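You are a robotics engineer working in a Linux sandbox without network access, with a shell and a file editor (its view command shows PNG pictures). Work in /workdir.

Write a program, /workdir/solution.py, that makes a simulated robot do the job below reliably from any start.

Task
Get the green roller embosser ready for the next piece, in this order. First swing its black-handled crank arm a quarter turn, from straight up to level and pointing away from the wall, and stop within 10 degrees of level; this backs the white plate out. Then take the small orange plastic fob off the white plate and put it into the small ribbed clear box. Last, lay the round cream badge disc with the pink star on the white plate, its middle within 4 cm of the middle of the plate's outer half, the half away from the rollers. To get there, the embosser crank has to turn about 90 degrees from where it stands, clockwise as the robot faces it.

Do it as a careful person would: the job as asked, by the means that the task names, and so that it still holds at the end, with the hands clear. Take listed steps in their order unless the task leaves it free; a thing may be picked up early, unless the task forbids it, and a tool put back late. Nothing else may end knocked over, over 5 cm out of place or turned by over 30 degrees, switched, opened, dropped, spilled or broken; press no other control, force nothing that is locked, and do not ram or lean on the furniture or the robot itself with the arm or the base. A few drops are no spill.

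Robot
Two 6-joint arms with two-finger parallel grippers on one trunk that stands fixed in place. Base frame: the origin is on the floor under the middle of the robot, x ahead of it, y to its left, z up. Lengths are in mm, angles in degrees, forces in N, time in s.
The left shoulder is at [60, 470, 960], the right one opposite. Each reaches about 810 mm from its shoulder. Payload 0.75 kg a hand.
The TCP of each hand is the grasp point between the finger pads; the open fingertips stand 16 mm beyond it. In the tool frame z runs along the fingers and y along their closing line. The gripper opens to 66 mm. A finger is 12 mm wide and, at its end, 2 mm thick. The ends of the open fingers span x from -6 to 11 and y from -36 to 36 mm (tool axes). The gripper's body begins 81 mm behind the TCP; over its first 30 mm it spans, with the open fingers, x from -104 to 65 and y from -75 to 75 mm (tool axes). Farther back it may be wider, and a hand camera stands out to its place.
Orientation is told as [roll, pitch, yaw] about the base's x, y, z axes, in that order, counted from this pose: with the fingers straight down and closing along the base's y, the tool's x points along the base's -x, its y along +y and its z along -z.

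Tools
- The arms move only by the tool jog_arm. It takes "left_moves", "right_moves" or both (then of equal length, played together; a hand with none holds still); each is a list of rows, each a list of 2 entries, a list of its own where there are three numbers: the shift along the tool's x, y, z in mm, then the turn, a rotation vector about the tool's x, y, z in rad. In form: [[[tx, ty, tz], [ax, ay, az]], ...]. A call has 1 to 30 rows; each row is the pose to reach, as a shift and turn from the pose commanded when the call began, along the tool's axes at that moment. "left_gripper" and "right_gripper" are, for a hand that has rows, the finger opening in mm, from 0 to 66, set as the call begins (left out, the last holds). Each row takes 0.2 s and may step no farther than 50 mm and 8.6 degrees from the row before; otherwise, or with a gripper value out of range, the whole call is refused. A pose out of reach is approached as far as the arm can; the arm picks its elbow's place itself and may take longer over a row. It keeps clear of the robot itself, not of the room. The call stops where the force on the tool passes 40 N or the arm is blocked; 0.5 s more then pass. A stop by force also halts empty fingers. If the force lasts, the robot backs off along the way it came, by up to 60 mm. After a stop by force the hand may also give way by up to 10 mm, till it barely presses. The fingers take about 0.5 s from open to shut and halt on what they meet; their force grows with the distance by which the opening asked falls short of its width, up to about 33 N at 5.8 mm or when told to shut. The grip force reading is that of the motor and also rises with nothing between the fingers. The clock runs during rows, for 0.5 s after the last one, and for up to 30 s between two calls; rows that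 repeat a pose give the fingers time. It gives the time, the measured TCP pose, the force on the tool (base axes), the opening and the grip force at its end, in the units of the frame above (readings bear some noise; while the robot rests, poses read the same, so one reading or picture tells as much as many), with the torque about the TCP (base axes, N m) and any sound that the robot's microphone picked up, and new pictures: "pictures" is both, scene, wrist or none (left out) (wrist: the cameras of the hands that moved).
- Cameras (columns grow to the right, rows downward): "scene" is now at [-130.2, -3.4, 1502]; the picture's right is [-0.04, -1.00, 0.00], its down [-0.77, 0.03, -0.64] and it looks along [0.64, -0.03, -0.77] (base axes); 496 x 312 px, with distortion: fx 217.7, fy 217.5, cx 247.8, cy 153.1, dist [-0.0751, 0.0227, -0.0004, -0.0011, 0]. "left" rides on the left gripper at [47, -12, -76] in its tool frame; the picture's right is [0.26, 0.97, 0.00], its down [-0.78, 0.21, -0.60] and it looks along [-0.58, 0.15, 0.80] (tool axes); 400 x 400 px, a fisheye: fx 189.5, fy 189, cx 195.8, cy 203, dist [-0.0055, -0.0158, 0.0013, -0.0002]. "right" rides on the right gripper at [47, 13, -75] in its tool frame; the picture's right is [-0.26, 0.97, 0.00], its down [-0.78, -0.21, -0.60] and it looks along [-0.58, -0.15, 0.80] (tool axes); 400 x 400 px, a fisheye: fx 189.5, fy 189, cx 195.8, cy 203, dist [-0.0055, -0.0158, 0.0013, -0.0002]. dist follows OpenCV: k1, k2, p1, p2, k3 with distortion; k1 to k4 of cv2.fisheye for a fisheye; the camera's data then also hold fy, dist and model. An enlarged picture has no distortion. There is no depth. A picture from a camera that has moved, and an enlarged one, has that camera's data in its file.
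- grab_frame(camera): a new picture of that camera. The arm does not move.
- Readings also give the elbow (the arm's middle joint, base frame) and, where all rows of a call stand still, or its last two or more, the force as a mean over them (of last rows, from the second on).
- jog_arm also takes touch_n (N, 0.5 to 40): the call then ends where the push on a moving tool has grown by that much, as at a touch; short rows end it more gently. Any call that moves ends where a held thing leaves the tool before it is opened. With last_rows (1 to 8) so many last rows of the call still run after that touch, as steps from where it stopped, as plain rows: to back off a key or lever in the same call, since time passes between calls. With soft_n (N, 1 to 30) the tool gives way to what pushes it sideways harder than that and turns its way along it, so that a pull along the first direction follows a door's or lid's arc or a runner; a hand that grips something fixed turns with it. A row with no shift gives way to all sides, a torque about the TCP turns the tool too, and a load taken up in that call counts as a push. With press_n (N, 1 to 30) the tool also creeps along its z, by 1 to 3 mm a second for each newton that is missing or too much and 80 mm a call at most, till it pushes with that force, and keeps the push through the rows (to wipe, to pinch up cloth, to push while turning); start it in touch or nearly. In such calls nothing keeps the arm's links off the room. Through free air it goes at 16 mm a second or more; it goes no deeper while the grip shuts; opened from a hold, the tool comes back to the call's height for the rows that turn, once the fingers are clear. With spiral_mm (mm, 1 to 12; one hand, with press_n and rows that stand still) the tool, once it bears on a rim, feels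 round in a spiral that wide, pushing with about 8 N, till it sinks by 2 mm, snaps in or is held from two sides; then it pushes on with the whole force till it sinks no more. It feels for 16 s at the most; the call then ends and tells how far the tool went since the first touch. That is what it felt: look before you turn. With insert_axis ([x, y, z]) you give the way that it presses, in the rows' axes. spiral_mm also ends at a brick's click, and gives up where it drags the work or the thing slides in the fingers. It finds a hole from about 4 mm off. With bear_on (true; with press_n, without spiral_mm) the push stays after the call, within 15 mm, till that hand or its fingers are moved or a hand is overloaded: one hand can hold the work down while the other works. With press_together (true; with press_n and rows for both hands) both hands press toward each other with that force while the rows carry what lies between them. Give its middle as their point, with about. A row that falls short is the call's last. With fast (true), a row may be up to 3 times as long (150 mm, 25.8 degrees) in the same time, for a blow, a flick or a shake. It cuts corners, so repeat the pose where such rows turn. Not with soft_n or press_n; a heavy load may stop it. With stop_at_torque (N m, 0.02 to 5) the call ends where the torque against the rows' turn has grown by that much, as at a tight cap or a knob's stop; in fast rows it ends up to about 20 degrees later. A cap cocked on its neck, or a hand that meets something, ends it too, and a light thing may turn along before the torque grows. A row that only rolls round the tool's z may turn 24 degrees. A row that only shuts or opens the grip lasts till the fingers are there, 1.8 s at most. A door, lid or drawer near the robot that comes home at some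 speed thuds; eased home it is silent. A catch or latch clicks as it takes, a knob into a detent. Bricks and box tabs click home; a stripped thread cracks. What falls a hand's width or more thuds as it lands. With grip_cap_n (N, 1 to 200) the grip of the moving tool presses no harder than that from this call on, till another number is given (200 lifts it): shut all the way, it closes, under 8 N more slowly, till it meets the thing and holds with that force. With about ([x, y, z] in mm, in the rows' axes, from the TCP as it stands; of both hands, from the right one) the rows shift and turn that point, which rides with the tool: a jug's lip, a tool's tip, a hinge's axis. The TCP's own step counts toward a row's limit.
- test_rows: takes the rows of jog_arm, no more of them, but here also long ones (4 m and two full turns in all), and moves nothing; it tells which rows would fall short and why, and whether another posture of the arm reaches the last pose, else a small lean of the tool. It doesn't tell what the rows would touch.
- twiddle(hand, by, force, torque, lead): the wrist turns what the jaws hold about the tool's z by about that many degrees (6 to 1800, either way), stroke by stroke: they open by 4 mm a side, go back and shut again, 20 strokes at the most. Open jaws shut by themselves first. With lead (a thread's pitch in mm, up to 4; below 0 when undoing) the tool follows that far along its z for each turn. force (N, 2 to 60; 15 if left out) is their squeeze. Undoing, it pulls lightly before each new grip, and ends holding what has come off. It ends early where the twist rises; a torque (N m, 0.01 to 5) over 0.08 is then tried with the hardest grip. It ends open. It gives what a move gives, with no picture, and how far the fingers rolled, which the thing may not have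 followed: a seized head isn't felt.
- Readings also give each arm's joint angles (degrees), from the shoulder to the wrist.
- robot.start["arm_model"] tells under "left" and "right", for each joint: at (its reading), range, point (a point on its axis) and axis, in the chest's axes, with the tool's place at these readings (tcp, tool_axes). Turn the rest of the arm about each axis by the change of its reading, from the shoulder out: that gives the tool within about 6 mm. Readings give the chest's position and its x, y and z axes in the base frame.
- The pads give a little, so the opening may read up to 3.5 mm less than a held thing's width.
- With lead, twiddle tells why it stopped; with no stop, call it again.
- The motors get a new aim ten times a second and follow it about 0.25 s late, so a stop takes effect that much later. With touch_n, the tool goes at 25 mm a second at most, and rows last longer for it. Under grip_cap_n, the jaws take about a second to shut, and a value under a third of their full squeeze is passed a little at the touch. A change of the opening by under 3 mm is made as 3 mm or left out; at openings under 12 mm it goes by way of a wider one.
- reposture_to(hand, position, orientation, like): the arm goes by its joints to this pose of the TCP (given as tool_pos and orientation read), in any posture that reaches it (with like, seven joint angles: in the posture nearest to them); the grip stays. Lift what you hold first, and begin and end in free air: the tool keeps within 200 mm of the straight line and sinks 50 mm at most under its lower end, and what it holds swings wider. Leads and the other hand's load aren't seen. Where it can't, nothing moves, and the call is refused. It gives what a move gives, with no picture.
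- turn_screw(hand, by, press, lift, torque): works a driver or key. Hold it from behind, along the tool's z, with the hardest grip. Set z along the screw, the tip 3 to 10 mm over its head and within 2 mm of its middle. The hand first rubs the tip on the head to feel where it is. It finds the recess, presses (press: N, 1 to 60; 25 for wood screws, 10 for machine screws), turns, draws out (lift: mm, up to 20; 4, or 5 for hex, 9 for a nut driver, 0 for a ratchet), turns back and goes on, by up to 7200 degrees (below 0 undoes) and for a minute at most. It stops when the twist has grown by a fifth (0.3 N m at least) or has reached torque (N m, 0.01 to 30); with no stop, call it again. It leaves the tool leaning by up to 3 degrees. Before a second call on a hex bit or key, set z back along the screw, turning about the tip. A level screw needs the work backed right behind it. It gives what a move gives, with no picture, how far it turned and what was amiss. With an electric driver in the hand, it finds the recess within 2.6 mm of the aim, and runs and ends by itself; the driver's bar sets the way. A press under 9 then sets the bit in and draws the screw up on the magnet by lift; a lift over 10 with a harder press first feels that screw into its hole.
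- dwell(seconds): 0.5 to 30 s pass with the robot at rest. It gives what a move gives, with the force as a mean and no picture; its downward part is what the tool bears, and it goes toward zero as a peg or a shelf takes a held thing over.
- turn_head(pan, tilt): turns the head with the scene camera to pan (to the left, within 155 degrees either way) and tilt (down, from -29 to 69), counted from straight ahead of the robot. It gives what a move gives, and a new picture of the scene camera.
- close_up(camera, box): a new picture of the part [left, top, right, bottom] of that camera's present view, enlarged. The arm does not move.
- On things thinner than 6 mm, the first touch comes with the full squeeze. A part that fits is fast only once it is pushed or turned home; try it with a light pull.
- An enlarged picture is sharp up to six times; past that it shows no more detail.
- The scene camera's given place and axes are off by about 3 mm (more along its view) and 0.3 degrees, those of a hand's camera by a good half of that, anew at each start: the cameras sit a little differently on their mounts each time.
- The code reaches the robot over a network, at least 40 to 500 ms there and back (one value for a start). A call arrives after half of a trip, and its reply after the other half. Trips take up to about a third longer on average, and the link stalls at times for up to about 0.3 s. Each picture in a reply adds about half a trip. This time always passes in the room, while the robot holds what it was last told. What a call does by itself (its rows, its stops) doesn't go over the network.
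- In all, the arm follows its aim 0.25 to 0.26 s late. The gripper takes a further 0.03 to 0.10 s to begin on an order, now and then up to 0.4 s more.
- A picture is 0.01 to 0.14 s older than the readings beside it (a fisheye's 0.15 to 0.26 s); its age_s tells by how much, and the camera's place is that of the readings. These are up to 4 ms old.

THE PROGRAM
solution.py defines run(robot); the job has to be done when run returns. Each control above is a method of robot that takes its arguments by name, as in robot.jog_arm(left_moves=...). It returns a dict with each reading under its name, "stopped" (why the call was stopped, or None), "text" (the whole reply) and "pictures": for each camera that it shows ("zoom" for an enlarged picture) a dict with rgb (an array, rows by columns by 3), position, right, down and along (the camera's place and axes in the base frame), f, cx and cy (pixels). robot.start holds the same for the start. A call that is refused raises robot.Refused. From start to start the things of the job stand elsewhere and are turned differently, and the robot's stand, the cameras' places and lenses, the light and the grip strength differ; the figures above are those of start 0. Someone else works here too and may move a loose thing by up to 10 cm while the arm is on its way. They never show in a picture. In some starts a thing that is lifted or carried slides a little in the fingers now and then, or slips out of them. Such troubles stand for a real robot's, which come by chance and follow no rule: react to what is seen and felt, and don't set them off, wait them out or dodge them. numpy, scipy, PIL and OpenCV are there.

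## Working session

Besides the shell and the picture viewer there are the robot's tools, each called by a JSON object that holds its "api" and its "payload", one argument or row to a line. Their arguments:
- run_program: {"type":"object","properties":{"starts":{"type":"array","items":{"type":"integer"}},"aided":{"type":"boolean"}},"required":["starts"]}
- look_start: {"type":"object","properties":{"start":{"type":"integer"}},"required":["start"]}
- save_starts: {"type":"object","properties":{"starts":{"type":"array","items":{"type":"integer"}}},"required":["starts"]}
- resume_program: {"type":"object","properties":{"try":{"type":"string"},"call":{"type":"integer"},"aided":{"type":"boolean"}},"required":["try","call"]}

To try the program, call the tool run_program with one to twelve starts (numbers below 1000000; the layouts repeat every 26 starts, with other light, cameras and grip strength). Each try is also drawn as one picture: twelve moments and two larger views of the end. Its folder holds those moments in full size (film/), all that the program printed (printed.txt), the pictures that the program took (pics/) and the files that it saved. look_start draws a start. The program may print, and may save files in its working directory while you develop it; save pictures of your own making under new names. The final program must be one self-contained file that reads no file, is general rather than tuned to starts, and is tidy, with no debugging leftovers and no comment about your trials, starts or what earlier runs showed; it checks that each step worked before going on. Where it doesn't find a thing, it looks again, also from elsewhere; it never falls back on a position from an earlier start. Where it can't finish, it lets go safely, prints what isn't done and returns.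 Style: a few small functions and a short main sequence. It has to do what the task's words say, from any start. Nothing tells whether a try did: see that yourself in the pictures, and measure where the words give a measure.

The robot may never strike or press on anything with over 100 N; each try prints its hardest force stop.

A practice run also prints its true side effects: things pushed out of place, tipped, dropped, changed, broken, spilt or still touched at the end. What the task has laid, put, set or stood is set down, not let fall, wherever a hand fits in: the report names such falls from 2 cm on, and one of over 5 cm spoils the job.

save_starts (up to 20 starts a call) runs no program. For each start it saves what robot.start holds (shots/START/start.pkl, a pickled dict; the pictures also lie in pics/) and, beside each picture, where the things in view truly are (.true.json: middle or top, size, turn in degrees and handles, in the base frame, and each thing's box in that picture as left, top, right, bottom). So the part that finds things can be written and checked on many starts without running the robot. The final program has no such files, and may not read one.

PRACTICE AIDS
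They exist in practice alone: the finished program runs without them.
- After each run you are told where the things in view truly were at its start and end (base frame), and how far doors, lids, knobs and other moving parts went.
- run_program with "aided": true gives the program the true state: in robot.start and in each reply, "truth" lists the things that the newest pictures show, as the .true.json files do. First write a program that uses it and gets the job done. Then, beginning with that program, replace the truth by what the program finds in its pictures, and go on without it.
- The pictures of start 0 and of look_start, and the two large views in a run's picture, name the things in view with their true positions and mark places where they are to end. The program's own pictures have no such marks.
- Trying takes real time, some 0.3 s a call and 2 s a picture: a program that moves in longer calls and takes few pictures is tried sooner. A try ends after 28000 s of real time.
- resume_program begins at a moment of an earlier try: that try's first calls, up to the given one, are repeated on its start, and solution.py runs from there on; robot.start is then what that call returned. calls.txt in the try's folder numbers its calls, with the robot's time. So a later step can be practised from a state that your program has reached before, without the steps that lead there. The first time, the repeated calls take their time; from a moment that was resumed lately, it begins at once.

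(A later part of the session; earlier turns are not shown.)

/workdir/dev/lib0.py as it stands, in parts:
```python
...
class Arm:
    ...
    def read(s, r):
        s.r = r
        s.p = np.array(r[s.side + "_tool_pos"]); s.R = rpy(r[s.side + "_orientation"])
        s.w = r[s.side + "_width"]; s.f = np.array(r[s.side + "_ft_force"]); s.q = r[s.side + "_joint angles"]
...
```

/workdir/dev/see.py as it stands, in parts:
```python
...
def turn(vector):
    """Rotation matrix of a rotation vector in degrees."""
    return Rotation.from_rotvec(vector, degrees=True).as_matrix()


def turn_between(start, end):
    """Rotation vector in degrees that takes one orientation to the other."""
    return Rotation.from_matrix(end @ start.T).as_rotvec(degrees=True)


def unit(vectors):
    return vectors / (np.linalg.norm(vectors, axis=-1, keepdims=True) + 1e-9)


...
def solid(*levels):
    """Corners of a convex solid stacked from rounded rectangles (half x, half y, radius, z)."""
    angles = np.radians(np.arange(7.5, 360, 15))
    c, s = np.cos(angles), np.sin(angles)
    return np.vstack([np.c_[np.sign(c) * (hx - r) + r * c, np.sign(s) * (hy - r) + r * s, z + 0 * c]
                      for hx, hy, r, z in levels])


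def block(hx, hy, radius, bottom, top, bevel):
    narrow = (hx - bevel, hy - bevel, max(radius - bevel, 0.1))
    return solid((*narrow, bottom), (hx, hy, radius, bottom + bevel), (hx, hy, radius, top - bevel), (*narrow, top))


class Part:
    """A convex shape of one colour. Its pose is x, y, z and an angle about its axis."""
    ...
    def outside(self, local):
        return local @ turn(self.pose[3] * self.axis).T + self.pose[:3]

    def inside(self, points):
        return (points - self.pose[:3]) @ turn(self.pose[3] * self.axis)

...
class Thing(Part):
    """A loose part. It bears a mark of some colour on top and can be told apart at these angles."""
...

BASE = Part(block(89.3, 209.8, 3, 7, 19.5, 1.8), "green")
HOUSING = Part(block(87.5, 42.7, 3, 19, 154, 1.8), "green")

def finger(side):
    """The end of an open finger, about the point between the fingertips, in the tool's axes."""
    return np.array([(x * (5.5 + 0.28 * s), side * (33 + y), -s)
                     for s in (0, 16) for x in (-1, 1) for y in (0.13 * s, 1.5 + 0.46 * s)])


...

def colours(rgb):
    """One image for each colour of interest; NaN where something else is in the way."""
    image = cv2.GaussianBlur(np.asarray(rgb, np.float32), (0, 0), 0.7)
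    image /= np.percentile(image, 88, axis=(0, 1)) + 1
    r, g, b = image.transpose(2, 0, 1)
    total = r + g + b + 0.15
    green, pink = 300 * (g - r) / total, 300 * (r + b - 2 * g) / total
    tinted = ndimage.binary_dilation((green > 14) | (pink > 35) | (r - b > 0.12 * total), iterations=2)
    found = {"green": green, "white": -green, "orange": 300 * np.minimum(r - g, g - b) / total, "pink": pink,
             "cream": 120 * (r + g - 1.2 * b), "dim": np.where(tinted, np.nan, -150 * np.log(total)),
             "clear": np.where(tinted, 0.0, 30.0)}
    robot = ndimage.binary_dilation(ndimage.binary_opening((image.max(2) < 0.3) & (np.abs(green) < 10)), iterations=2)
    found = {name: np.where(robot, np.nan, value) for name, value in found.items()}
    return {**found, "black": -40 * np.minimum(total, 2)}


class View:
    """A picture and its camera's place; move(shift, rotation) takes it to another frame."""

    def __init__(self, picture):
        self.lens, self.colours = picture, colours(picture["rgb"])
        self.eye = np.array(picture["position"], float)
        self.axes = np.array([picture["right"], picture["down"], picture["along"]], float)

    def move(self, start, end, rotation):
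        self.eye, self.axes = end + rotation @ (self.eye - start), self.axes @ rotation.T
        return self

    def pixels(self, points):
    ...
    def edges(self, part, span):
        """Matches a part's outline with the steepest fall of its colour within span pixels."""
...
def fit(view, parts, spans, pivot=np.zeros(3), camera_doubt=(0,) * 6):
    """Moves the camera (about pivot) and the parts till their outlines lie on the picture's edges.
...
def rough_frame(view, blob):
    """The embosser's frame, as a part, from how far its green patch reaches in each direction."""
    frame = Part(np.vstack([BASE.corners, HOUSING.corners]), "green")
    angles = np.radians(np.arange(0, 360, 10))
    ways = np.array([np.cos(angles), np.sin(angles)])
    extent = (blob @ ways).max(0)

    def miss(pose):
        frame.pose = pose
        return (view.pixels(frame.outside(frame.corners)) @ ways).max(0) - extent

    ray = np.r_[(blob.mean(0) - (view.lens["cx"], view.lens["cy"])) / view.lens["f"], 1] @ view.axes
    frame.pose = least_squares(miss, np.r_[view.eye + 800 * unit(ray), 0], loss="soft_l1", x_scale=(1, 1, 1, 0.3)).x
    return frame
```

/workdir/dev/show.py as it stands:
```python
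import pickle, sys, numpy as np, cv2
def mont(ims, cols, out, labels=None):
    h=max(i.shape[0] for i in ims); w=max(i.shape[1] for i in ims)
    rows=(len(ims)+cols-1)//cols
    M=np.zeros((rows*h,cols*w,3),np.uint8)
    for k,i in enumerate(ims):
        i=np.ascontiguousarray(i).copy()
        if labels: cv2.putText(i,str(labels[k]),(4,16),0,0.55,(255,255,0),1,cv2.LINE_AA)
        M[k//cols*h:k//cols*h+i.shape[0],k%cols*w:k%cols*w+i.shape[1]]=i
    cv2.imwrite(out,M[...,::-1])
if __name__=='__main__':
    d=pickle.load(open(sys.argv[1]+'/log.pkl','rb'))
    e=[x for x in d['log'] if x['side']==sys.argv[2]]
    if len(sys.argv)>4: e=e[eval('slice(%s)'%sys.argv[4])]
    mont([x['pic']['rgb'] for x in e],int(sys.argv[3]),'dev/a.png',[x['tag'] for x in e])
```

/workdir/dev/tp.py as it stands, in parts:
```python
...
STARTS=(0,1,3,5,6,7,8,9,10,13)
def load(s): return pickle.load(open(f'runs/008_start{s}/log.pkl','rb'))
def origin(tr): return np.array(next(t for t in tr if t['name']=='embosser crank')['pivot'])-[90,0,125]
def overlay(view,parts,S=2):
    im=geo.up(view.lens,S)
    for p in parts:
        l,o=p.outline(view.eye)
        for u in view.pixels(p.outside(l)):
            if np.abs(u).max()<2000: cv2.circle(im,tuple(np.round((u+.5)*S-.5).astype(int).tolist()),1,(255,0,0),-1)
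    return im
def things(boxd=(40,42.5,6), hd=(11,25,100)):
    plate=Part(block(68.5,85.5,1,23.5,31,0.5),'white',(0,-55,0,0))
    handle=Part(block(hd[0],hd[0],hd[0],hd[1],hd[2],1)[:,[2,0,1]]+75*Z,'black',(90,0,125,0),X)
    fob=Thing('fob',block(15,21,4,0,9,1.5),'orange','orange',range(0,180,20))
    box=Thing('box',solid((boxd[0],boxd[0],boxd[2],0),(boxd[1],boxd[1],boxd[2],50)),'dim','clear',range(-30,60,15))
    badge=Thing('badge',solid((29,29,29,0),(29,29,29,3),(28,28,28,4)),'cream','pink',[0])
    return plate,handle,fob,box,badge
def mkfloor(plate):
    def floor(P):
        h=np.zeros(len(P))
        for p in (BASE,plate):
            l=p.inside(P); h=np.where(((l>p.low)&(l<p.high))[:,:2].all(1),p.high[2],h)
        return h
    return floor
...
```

View /workdir/dev/a.png

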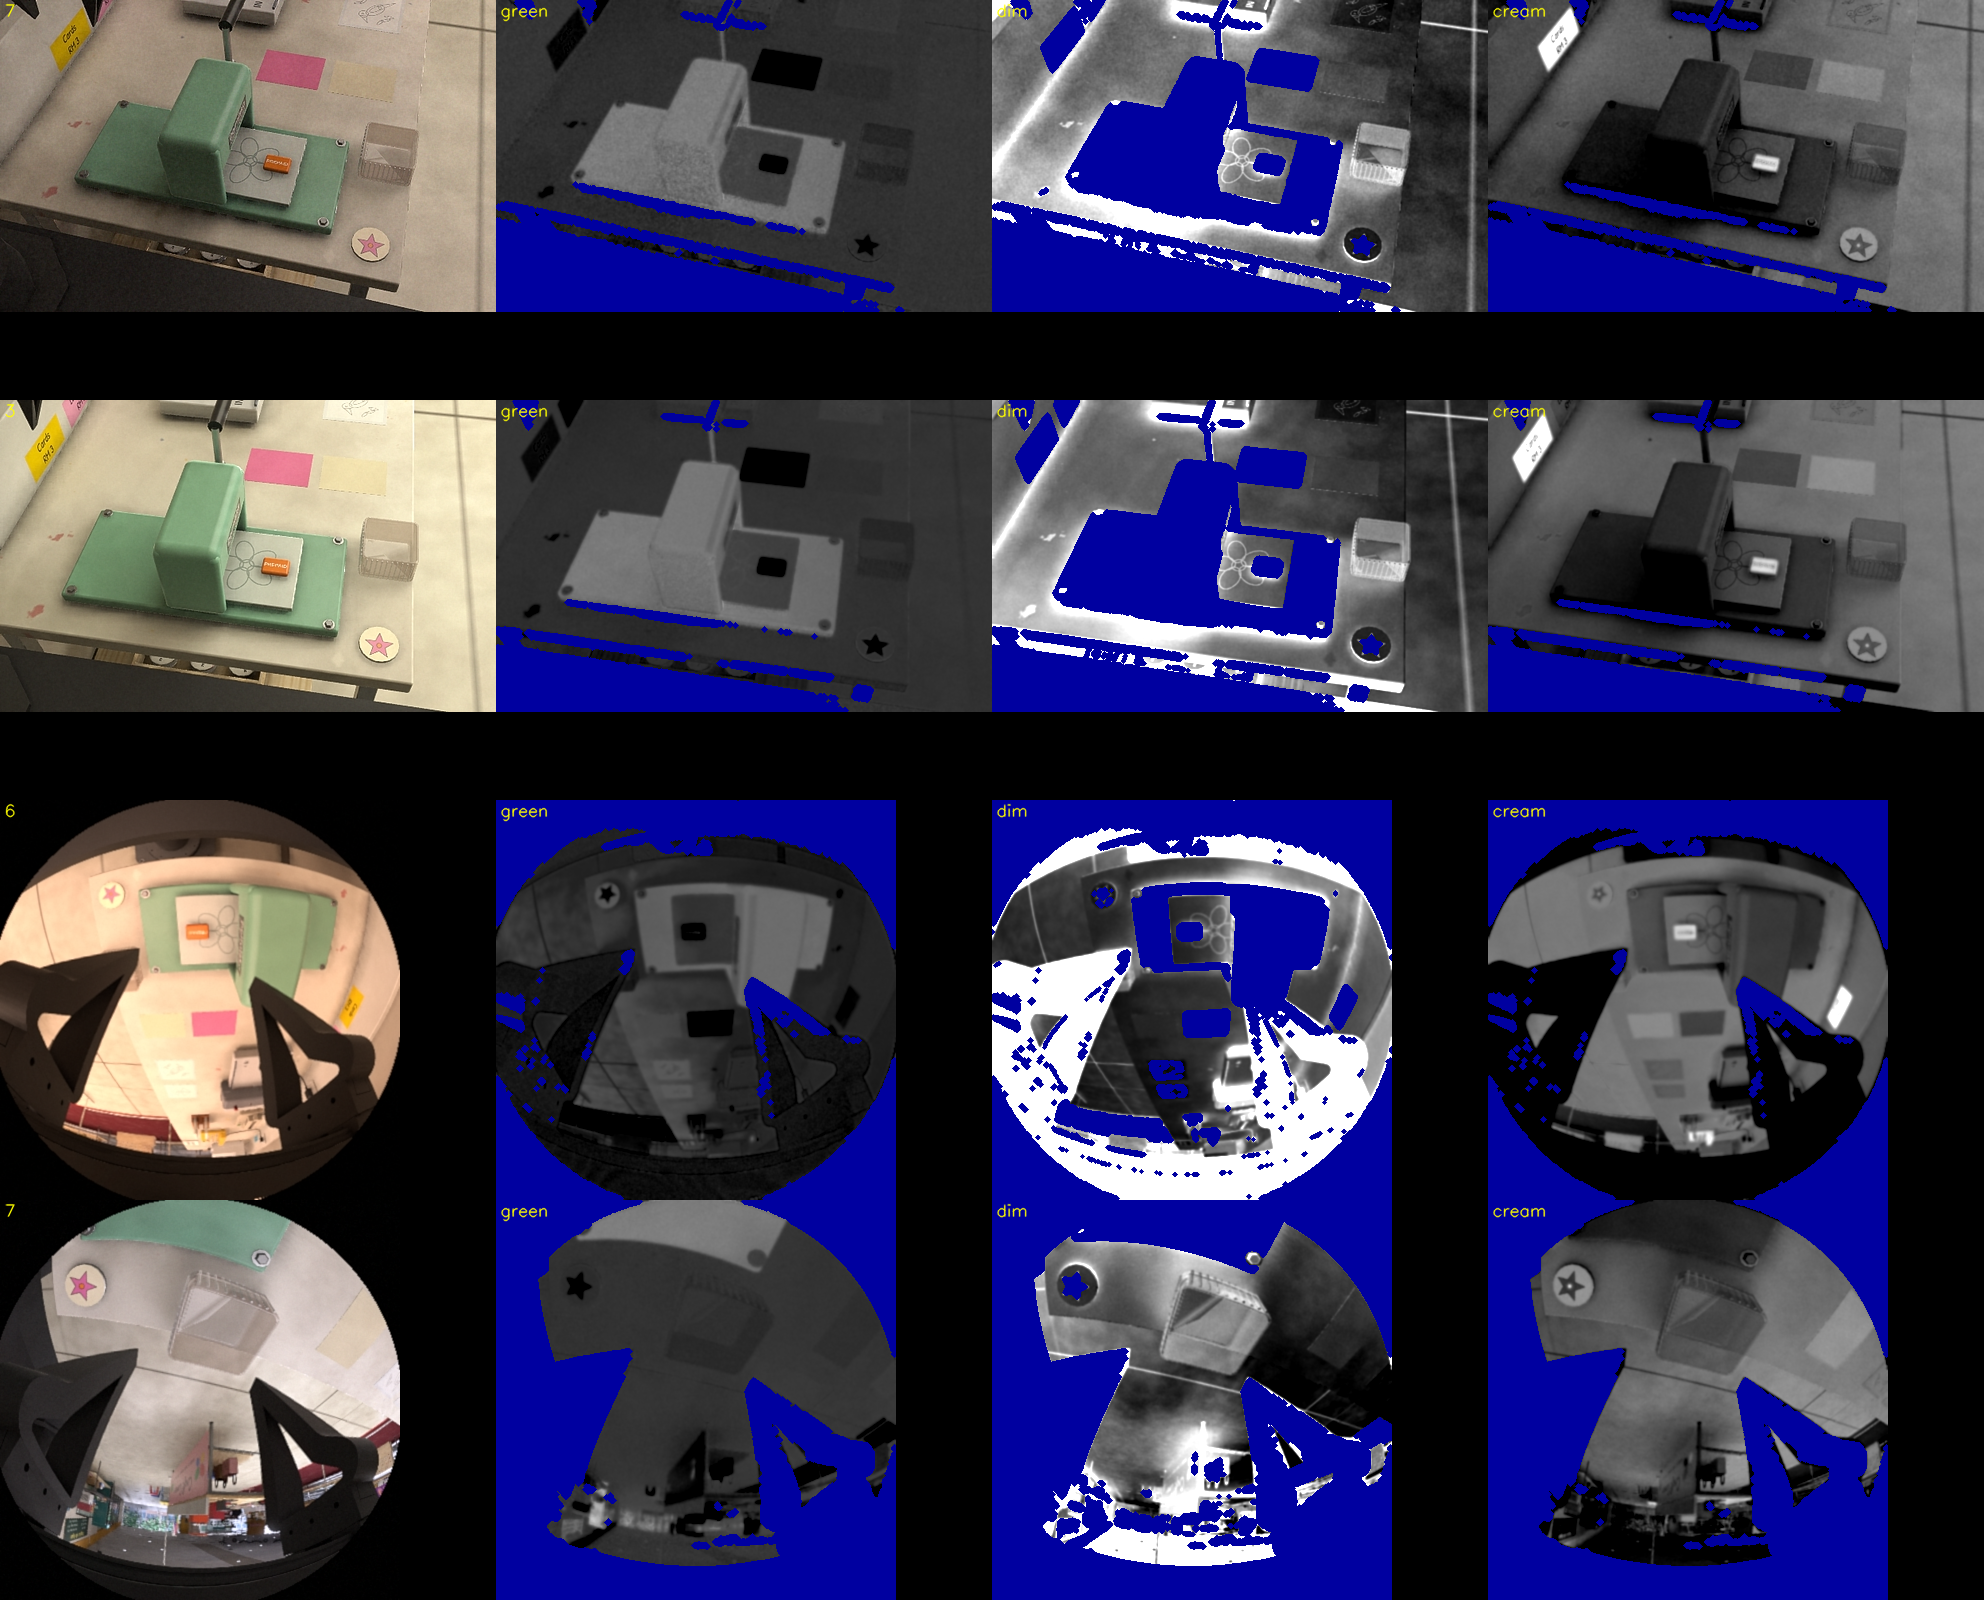

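```bash
cd /workdir; python3 - <<'E'
s=open('dev/see.py').read()
a=s.index('def colours'); b=s.index('class View')
s=s[:a]+'''def colours(rgb, dark):
    """One image for each colour of interest; NaN where the robot, darker than dark, is in the way."""
    image = cv2.GaussianBlur(np.asarray(rgb, np.float32), (0, 0), 0.7)
    unclipped = image[image.max(2) < 250]
    level = unclipped.sum(1)
    image /= np.median(unclipped[level >= np.percentile(level, 72)], axis=0) + 1
    r, g, b = image.transpose(2, 0, 1)
    total = r + g + b + 0.15
    green, pink = 300 * (g - r) / total, 300 * (r + b - 2 * g) / total
    tinted = ndimage.binary_dilation((green > 14) | (pink > 35) | (r - b > 0.12 * total), iterations=2)
    found = {"green": green, "white": -green, "orange": 300 * (r - b - np.abs(r + b - 2 * g)) / total, "pink": pink,
             "cream": 120 * (r + g - 1.2 * b), "dim": np.where(tinted, np.nan, -150 * np.log(total)),
             "clear": np.where(tinted, 0.0, 30.0)}
    robot = ndimage.binary_dilation(ndimage.binary_opening((image.max(2) < dark) & (green < 10)), iterations=2)
    found = {name: np.where(robot, np.nan, value) for name, value in found.items()}
    return {**found, "black": -40 * np.minimum(total, 2)}


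'''+s[b:]
s=s.replace('colours(picture["rgb"])','colours(picture["rgb"], 0.3 if picture.get("model") == "fisheye" else 0)')
s=s.replace("extent = (blob @ ways).max(0)","extent = (blob @ ways).max(0) + 2")
open('dev/see.py','w').write(s)
E
cat > dev/dims.py <<'E'
from tp import *
import see
from scipy.sparse import lil_matrix
D=dict(bx=89.3,by=209.8,bz0=7,bz1=19.5,bb=1.8,br=4, hx=87.5,hy=42.7,ht=154,hb=3,hr=6, px=68.5,py=85.5,pz0=23.5,
       fx=15,fy=21,fr=4,fb=1.5,ft=9, o0=40,o1=42.5,orr=6,ot=50, g0=29,g1=28, cr=11,c0=25,c1=100,cR=75)
def shapes(d):
    return dict(base=block(d['bx'],d['by'],d['br'],d['bz0'],d['bz1'],d['bb']),housing=block(d['hx'],d['hy'],d['hr'],15,d['ht'],d['hb']),
      plate=block(d['px'],d['py'],1,d['pz0'],31,0.5), fob=block(d['fx'],d['fy'],d['fr'],0,d['ft'],d['fb']),
      box=solid((d['o0'],d['o0'],d['orr'],0),(d['o1'],d['o1'],d['orr'],d['ot'])), badge=solid((d['g0'],)*3+(0,),(d['g1'],)*3+(4,)),
      handle=block(d['cr'],d['cr'],d['cr'],d['c0'],d['c1'],1)[:,[2,0,1]]+d['cR']*Z)
COL=dict(base='green',housing='green',plate='white',fob='orange',box='dim',badge='cream',handle='black')
def weights(part,local):
    # affine weights of each outline point on the two corners of its edge
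    ring=part.ring; C=part.corners; W=np.zeros((len(local),len(C)))
    a=C[ring]; e=C[np.roll(ring,-1)]-a
    t=np.clip(np.einsum('nkj,kj->nk',local[:,None]-a,e)/(e*e).sum(1),0,1)
    k=np.linalg.norm(a+t[...,None]*e-local[:,None],axis=2).argmin(1); i=np.arange(len(local))
    W[i,ring[k]]+=1-t[i,k]; W[i,np.roll(ring,-1)[k]]+=t[i,k]; return W
def ring(part,eye):
    eye=part.inside(eye); rays=part.corners-eye; ahead=unit(np.clip(eye,part.low,part.high)-eye); across=np.linalg.svd(ahead[None])[2][1:]
    return ConvexHull(rays@across.T/(rays@ahead)[:,None]).vertices
def mkparts(d,tr,o):
    S=shapes(d); P={}
    for n in S:
        pose={'plate':(0,-55,0,0),'handle':(90,0,125,0)}.get(n,(0,0,0,0))
        key={'fob':'pre','box':'rib','badge':'pri'}.get(n)
        if key:
            t=[t for t in tr if t['name'].startswith(key)]
            if not t: continue
            pose=(*(np.array(t[0]['centre'])-o)[:2],31 if n=='fob' else 0,t[0]['yaw']+90 if n!='badge' else 0)
        P[n]=Part(S[n],COL[n],pose,X if n=='handle' else Z)
    see.HOUSING=P['housing']; return P
items=[]
for s in STARTS:
    d=load(s); o=origin(d['truth']); tw={'left':np.eye(3),'right':np.eye(3)}
    for e in d['log']:
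        if e['tag'] in('scene',): continue
        v=View(e['pic']).move(o,np.zeros(3),np.eye(3)); P=mkparts(D,e['truth'],o)
        if e['tag']=='zoom':
            piv=v.eye.copy(); doubt=np.array((4,4,4,.3,.3,.3)); e0=(v.eye,v.axes)
            fit(v,{p:[0]*4 for p in P.values()},(6,4,2),piv,doubt)
        else:
            piv=e['p']-o; v.move(piv,piv,tw[e['side']]); e0=(v.eye,v.axes)
            first=e['tag'] in('over','rover'); doubt=np.array((8,8,8,4,4,6) if first else (8,8,8,2,2,2))
            sh,t,share=fit(v,{p:[0]*4 for p in P.values()},(24,16,12,8,4,2) if first else (16,12,8,4,2),piv,doubt)
            if first: tw[e['side']]=t
            if s in (0,6): print(s,e['tag'],sh,turn_between(np.eye(3),t),{n:round(share[p],2) for n,p in P.items()} and np.array(list(share.values()))*10)
        items.append((s,e,o,v,piv,doubt))
keys=list(D)
for it in range(4):
    H=np.zeros((len(keys),)*2); g=np.zeros(len(keys)); tot=[]
    S0=shapes(D); dS=[{n:(c-S0[n])/0.05 for n,c in shapes({**D,k:D[k]+0.05}).items()} for k in keys]
    for s,e,o,v,piv,doubt in items:
        P=mkparts(D,e['truth'],o); fit(v,{p:[0]*4 for p in P.values()},(2,),piv,doubt)
        Js=[];Jc=[];r=[]
        for n,p in P.items():
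            local,seen,nor,_=v.edges(p,3)
            if len(local)<6: continue
            p.ring=ring(p,v.eye); W=weights(p,local); pts=p.outside(local)
            f=lambda q:np.sum((v.pixels(q)-seen)*nor,1); r0=f(pts); r.append(r0)
            Js.append(np.array([(f(p.outside(local+0.05*W@d[n]))-r0)/0.05 for d in dS]).T)
            Jc.append(np.array([(f(pts+0.01*a)-r0)/0.01 for a in np.eye(3)]+[(f(piv+(pts-piv)@turn(0.01*a).T)-r0)/0.01 for a in np.eye(3)]).T)
        if not r: continue
        r=np.concatenate(r); w=1/(1+r**2); Js=np.vstack(Js)*w[:,None]; Jc=np.vstack(Jc)*w[:,None]; tot.append(np.abs(r)); r=r*w
        A=Jc.T@Jc+np.diag(1/doubt**2); B=Js.T@Jc
        H+=Js.T@Js-B@np.linalg.solve(A,B.T); g+=Js.T@r-B@np.linalg.solve(A,Jc.T@r)
    st=-np.linalg.solve(H+np.eye(len(keys))*5,g)*1.3
    for k,x in zip(keys,st): D[k]=round(float(D[k]+x),2)
    print('median miss',np.median(np.concatenate(tot)).round(3),D)
E
cd /workdir; PYTHONPATH=dev python3 dev/dims.py
```

```text
Traceback (most recent call last):
  File "/workdir/dev/dims.py", line 1, in <module>
    from tp import *
  File "/workdir/dev/tp.py", line 1, in <module>
    import pickle,sys,time,numpy as np,cv2; sys.path.insert(0,'dev')
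    ^^^^^^^^^^^^^^^^^^^^^^^^^^^^^^^^^^^^^^
ModuleNotFoundError: No module named 'cv2'
```

```bash
cd /workdir; time python3 dev/dims.py
```

```text
0 over [1.  2.8 2.4] [-2.4  2.1  0.2] [7.9 5.  5.3 9.  5.  9.7 1.3]
0 crank [1.8 2.9 6.1] [-0.2 -2.7  1.2] [2.6 3.2 1.3 0.5 6.5 0.  4.3]
0 crank2 [ 1.5  8.5 11.6] [ 0.1 -2.5  1.5] [2.1 1.4 0.8 0.  5.2 0.  8.8]
0 over2 [-1.   2.1  2.4] [-0.4 -0.4  0. ] [4.  4.1 5.5 9.7 9.7 4.  1.2]
0 fob [-1.4 -1.4  2.3] [ 0.3 -0.7  1.8] [3.4 0.8 5.5 8.2 7.7 3.2 0. ]
0 box [ 1.8 -0.1  4.8] [-0.4 -0.6  0.4] [1.5 0.  0.  0.  8.5 7.3 0.5]
0 box2 [0.  1.9 4.9] [-2.1 -1.7  0.6] [1.  0.  0.  0.  6.2 5.  0. ]
0 badge [-2.3  1.5  1.2] [ 0.1 -0.5  0.7] [ 3.6  0.   4.3  4.2  3.3 10.   0. ]
0 badge2 [-1.1  1.3  2.5] [0.3 0.1 0.5] [ 2.3  0.   2.3  1.2  2.5 10.   0. ]
0 badge3 [-0.7  0.8  2.7] [0.7 0.4 0.6] [ 1.7  0.   1.4  0.   2.5 10.   0. ]
0 rover [-3.  -0.8  6.6] [-0.7  1.5  3. ] [ 3.9  3.9  4.4  8.3  7.7 10.   5.8]
0 rfob [-0.8 -5.2  5.4] [ 0.3 -1.3 -0.7] [3.6 1.  5.1 3.7 0.  0.  4.2]
0 rbox [ 1.8 -4.   3. ] [2.5 1.1 0.4] [ 1.4  1.9  3.   4.8  4.7 10.   0. ]
6 over [0.6 1.1 4.4] [-0.2  0.7  2.1] [7.7 5.2 5.3 9.5 2.7 2.3 1. ]
6 crank [-3.   0.5  4.2] [-1.2  0.2  0. ] [2.7 2.9 1.1 1.5 7.8 0.  4.5]
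6 crank2 [-4.   3.9  9. ] [-1.   0.1  0.1] [2.  1.9 0.9 0.  5.3 0.  7.7]
6 over2 [ 2.4 -3.5  3. ] [0.7 0.3 0.1] [ 3.8  1.2  5.5 10.   8.5  4.5  5. ]
6 fob [0.5 2.7 4. ] [-0.4  0.3  0.8] [3.2 1.  5.5 8.5 9.5 0.8 0. ]
6 box [2.5 5.4 1.3] [-2.   0.9 -1.1] [ 0.7  0.3  0.   0.   9.  10.   0. ]
6 box2 [1.  2.9 3.4] [-0.7  0.1 -0.2] [0.6 0.4 0.  0.  6.5 4.2 1.3]
6 badge [-3.7  3.5  0.1] [-0.5 -1.5 -0.2] [3.8 0.4 4.9 6.3 4.5 9.2 0. ]
6 badge2 [-1.5  2.5  1.5] [ 0.1 -0.6 -0.2] [ 1.9  0.   2.4  1.5  3.7 10.   0. ]
6 badge3 [-1.   3.1  2.5] [ 0.5  0.1 -0.6] [1.9 0.  1.6 0.  2.2 9.7 0. ]
6 rover [3.6 4.2 1.4] [-1.5  0.6  0.8] [ 4.1  3.9  4.8  5.3  6.8 10.   4.7]
6 rfob [-1.9  1.9 -2.6] [-0.6 -1.6 -0.7] [3.3 4.3 4.3 3.  1.8 0.  4.3]
6 rbox [ 0.8 -0.4 -3.4] [ 2.7 -1.   0.5] [1.4 2.3 2.9 4.5 5.8 7.8 0. ]
median miss 0.399 {'bx': 89.1, 'by': 209.57, 'bz0': 4.55, 'bz1': 17.92, 'bb': 0.67, 'br': 4.9, 'hx': 88.19, 'hy': 43.26, 'ht': 154.48, 'hb': 4.36, 'hr': 5.71, 'px': 68.24, 'py': 85.25, 'pz0': 22.17, 'fx': 14.18, 'fy': 20.39, 'fr': 4.85, 'fb': 2.71, 'ft': 8.81, 'o0': 41.05, 'o1': 42.47, 'orr': 6.7, 'ot': 48.04, 'g0': 28.36, 'g1': 27.63, 'cr': 10.42, 'c0': 25.09, 'c1': 100.51, 'cR': 74.4}
median miss 0.289 {'bx': 89.15, 'by': 209.48, 'bz0': 3.35, 'bz1': 16.99, 'bb': 0.33, 'br': 5.3, 'hx': 88.44, 'hy': 43.27, 'ht': 155.11, 'hb': 5.11, 'hr': 5.25, 'px': 68.05, 'py': 85.07, 'pz0': 21.34, 'fx': 14.22, 'fy': 20.53, 'fr': 4.93, 'fb': 2.43, 'ft': 7.77, 'o0': 41.69, 'o1': 42.48, 'orr': 7.23, 'ot': 47.03, 'g0': 27.98, 'g1': 27.54, 'cr': 10.07, 'c0': 25.02, 'c1': 100.03, 'cR': 74.47}
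median miss 0.272 {'bx': 89.21, 'by': 209.5, 'bz0': 2.86, 'bz1': 16.45, 'bb': 0.23, 'br': 5.44, 'hx': 88.55, 'hy': 43.12, 'ht': 156.0, 'hb': 5.85, 'hr': 4.6, 'px': 67.93, 'py': 85.0, 'pz0': 20.8, 'fx': 14.21, 'fy': 20.54, 'fr': 4.99, 'fb': 2.08, 'ft': 7.1, 'o0': 42.01, 'o1': 42.5, 'orr': 7.65, 'ot': 46.53, 'g0': 27.72, 'g1': 27.6, 'cr': 9.89, 'c0': 25.13, 'c1': 98.82, 'cR': 74.57}
median miss 0.258 {'bx': 89.25, 'by': 209.54, 'bz0': 2.77, 'bz1': 16.23, 'bb': 0.22, 'br': 5.54, 'hx': 88.52, 'hy': 42.9, 'ht': 156.92, 'hb': 6.5, 'hr': 3.76, 'px': 67.87, 'py': 84.98, 'pz0': 20.64, 'fx': 14.19, 'fy': 20.54, 'fr': 4.99, 'fb': 1.95, 'ft': 6.87, 'o0': 42.15, 'o1': 42.51, 'orr': 8.0, 'ot': 46.33, 'g0': 27.48, 'g1': 27.74, 'cr': 9.8, 'c0': 25.36, 'c1': 97.51, 'cR': 74.59}
real	0m43.025s
user	0m41.938s
sys	0m1.216s
```

```bash
cd /workdir; python3 - <<'E'
s=open('dev/see.py').read()
s=s.replace('block(89.3, 209.8, 3, 7, 19.5, 1.8)','block(89.3, 209.5, 5.5, 3, 16.3, 0.3)').replace('block(87.5, 42.7, 3, 19, 154, 1.8)','block(88.5, 43, 5, 15, 156.5, 6)')
open('dev/see.py','w').write(s)
s=open('dev/tp.py').read()
a=s.index('def things'); b=s.index('def mkfloor')
s=s[:a]+'''def things():
    plate=Part(block(68,85,1,21,31,0.5),'white',(0,-55,0,0))
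    handle=Part(block(10,10,10,25,98,1)[:,[2,0,1]]+75*Z,'black',(90,0,125,0),X)
    fob=Thing('fob',block(14.2,20.5,5,0,7.5,2),'orange','orange',range(0,180,15))
    box=Thing('box',block(42.3,42.3,8,0,46.5,0.1),'dim','clear',range(-30,60,15))
    badge=Thing('badge',block(27.7,27.7,27.7,0,4,0.1),'cream','pink',[0])
    return plate,handle,fob,box,badge
'''+s[b:]
open('dev/tp.py','w').write(s)
E
python3 dev/tp.py | awk 'NR<=16'; cat > dev/tf.py <<'E'
from tp import *
from lib0 import rpy
ims=[]; allsh=[]
for s in STARTS:
    d=load(s); out=[]
    for e in d['log']:
        if e['side'] not in('left','right'): continue
        tip=e['p']+e['R']@[2.7,0,16]
        v=View(e['pic']).move(tip,np.zeros(3),e['R'].T)
        F=[Part(finger(k),'black') for k in(-1,1)]
        sh,_,share=fit(v,{f:[0]*4 for f in F},(8,4,2),camera_doubt=(3,3,3,0,0,0))
        out.append(np.r_[sh,list(share.values())])
        if e['tag'] in('badge2','rbox') : ims.append(overlay(v,F,4)[440:900,400:1200])
    out=np.array(out); print(s,'left',np.median(out[:10],0)*[1,1,1,10,10],'sd',out[:10,:3].std(0),'right',np.median(out[10:],0)*[1,1,1,10,10] if len(out)>10 else '')
    allsh.append(np.median(out[:10],0))
print(np.mean(allsh,0),np.std(allsh,0))
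mont(ims[:4],2,'dev/a.png')
E
python3 dev/tf.py
```

```text
0 start [16.3  3.5 -4.  -0.2] aimed [16.5  5.9 -4.5  0.2] fit [10.2  5.1 -5.4] [-0.4  0.1  0.1] [0.8 0.4 0.5] eye err [-6.1  4.6  1.1] plate -54.5 0.2
     fob 0.99 [  -2. -106.   31.    0.] [  -0.5 -104.4   31.    -0.2] err [-0.5  0.6] 1.0 0.3
     box 0.81 [  74. -274.    0.    0.] [  71.7 -273.4    0.     0.8] err [1.7 1.6] 0.98 2.6
     badge 0.94 [ -90. -270.    0.    0.] [ -89.9 -269.3    0.    -2.4] err [0.1 0.7] 1.0 0.1
1 start [11.1  5.5 -7.1  1.7] aimed [ 9.1  6.2 -5.7 -0.2] fit [ 9.4  6.  -7.7] [-0.2 -0.  -0.5] [0.8 0.4 0.5] eye err [-1.5  5.4 -1.5] plate -54.9 0.2
     fob 0.98 [  -2. -106.   31.    0.] [  -0.5 -104.6   31.     0.3] err [-0.5  0.4] 1.0 0.2
     box 0.8 [  70. -274.    0.    0.] [  71.7 -274.4    0.     0.5] err [1.7 0.6] 0.92 1.7
     badge 0.93 [ -90. -270.    0.    0.] [ -90.1 -269.8    0.    -0.2] err [-0.1  0.2] 1.0 0.1
3 start [ 12.    2.4 -15.2   0.6] aimed [ 10.5   3.2 -13.6   0.8] fit [ 17.6   9.3 -14.4] [-0.2 -0.1  0.5] [0.9 0.4 0.5] eye err [ 4.9 10.4 -1.1] plate -54.3 0.2
     fob 0.98 [   2. -106.   31.    0.] [   0.3 -104.2   31.    -0.5] err [0.3 0.8] 1.0 0.1
     box 0.91 [  74. -274.    0.    0.] [  72.  -273.8    0.     0.7] err [2.  1.2] 1.0 1.6
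     badge 0.9 [ -90. -270.    0.    0.] [ -89.1 -269.4    0.    -5.8] err [0.9 0.6] 1.0 0.1
5 start [ 10.6   1.5 -11.5   0.1] aimed [ 8.6  1.1 -8.4 -0.3] fit [ 7.9  4.9 -2.8] [-0.  -0.2 -0.1] [0.8 0.4 0.5] eye err [-2.6  2.9  3.9] plate -55.1 0.2
     fob 0.99 [  -2. -106.   31.    0.] [  -0.5 -104.8   31.    -0.2] err [-0.5  0.2] 1.0 0.2
     box 0.9 [  74. -274.    0.    0.] [  71.8 -274.6    0.     0.3] err [1.8 0.4] 0.98 1.8
     badge 0.94 [ -90. -270.    0.    0.] [ -90.2 -270.4    0.    -6.2] err [-0.2 -0.4] 1.0 0.1
0 left [-0.6  1.6  2.2  6.2  5.3] sd [0.7 0.4 0.4] right [-0.7  1.5 -1.9  5.5  6.5]
1 left [-0.5  0.2 -1.5  6.5  5.6] sd [0.2 0.8 0.5] right [ 0.2 -0.9  1.1  6.2  6.5]
3 left [-1.3  2.  -0.9  6.2  6.1] sd [0.3 0.8 0.6] right [-0.   0.6  1.3  5.3  6.5]
5 left [-0.5  3.1  1.9  6.4  5.4] sd [0.3 0.5 0.4] right 
6 left [ 0.8 -0.3 -0.7  6.3  5.8] sd [0.4 0.2 0.3] right [-0.2 -0.2  3.4  4.7  6.3]
7 left [-0.6  1.1  0.4  6.4  5.3] sd [0.3 1.  0.9] right [1.5 1.1 0.4 5.5 6.5]
8 left [ 0.6 -1.2 -3.2  6.7  6.2] sd [0.5 0.2 0.3] right 
9 left [-1.2  1.8 -2.2  6.5  5.5] sd [0.7 0.4 0.5] right 
10 left [-1.4 -1.2 -0.7  6.4  5.8] sd [0.4 0.3 0.5] right [-1.3  1.5  0.6  5.7  6.5]
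13 left [ 1.3  0.2 -3.9  6.6  5.7] sd [0.3 0.3 0.5] right 
[-0.3  0.7 -0.9  0.6  0.6] [0.9 1.4 1.9 0.  0. ]
```

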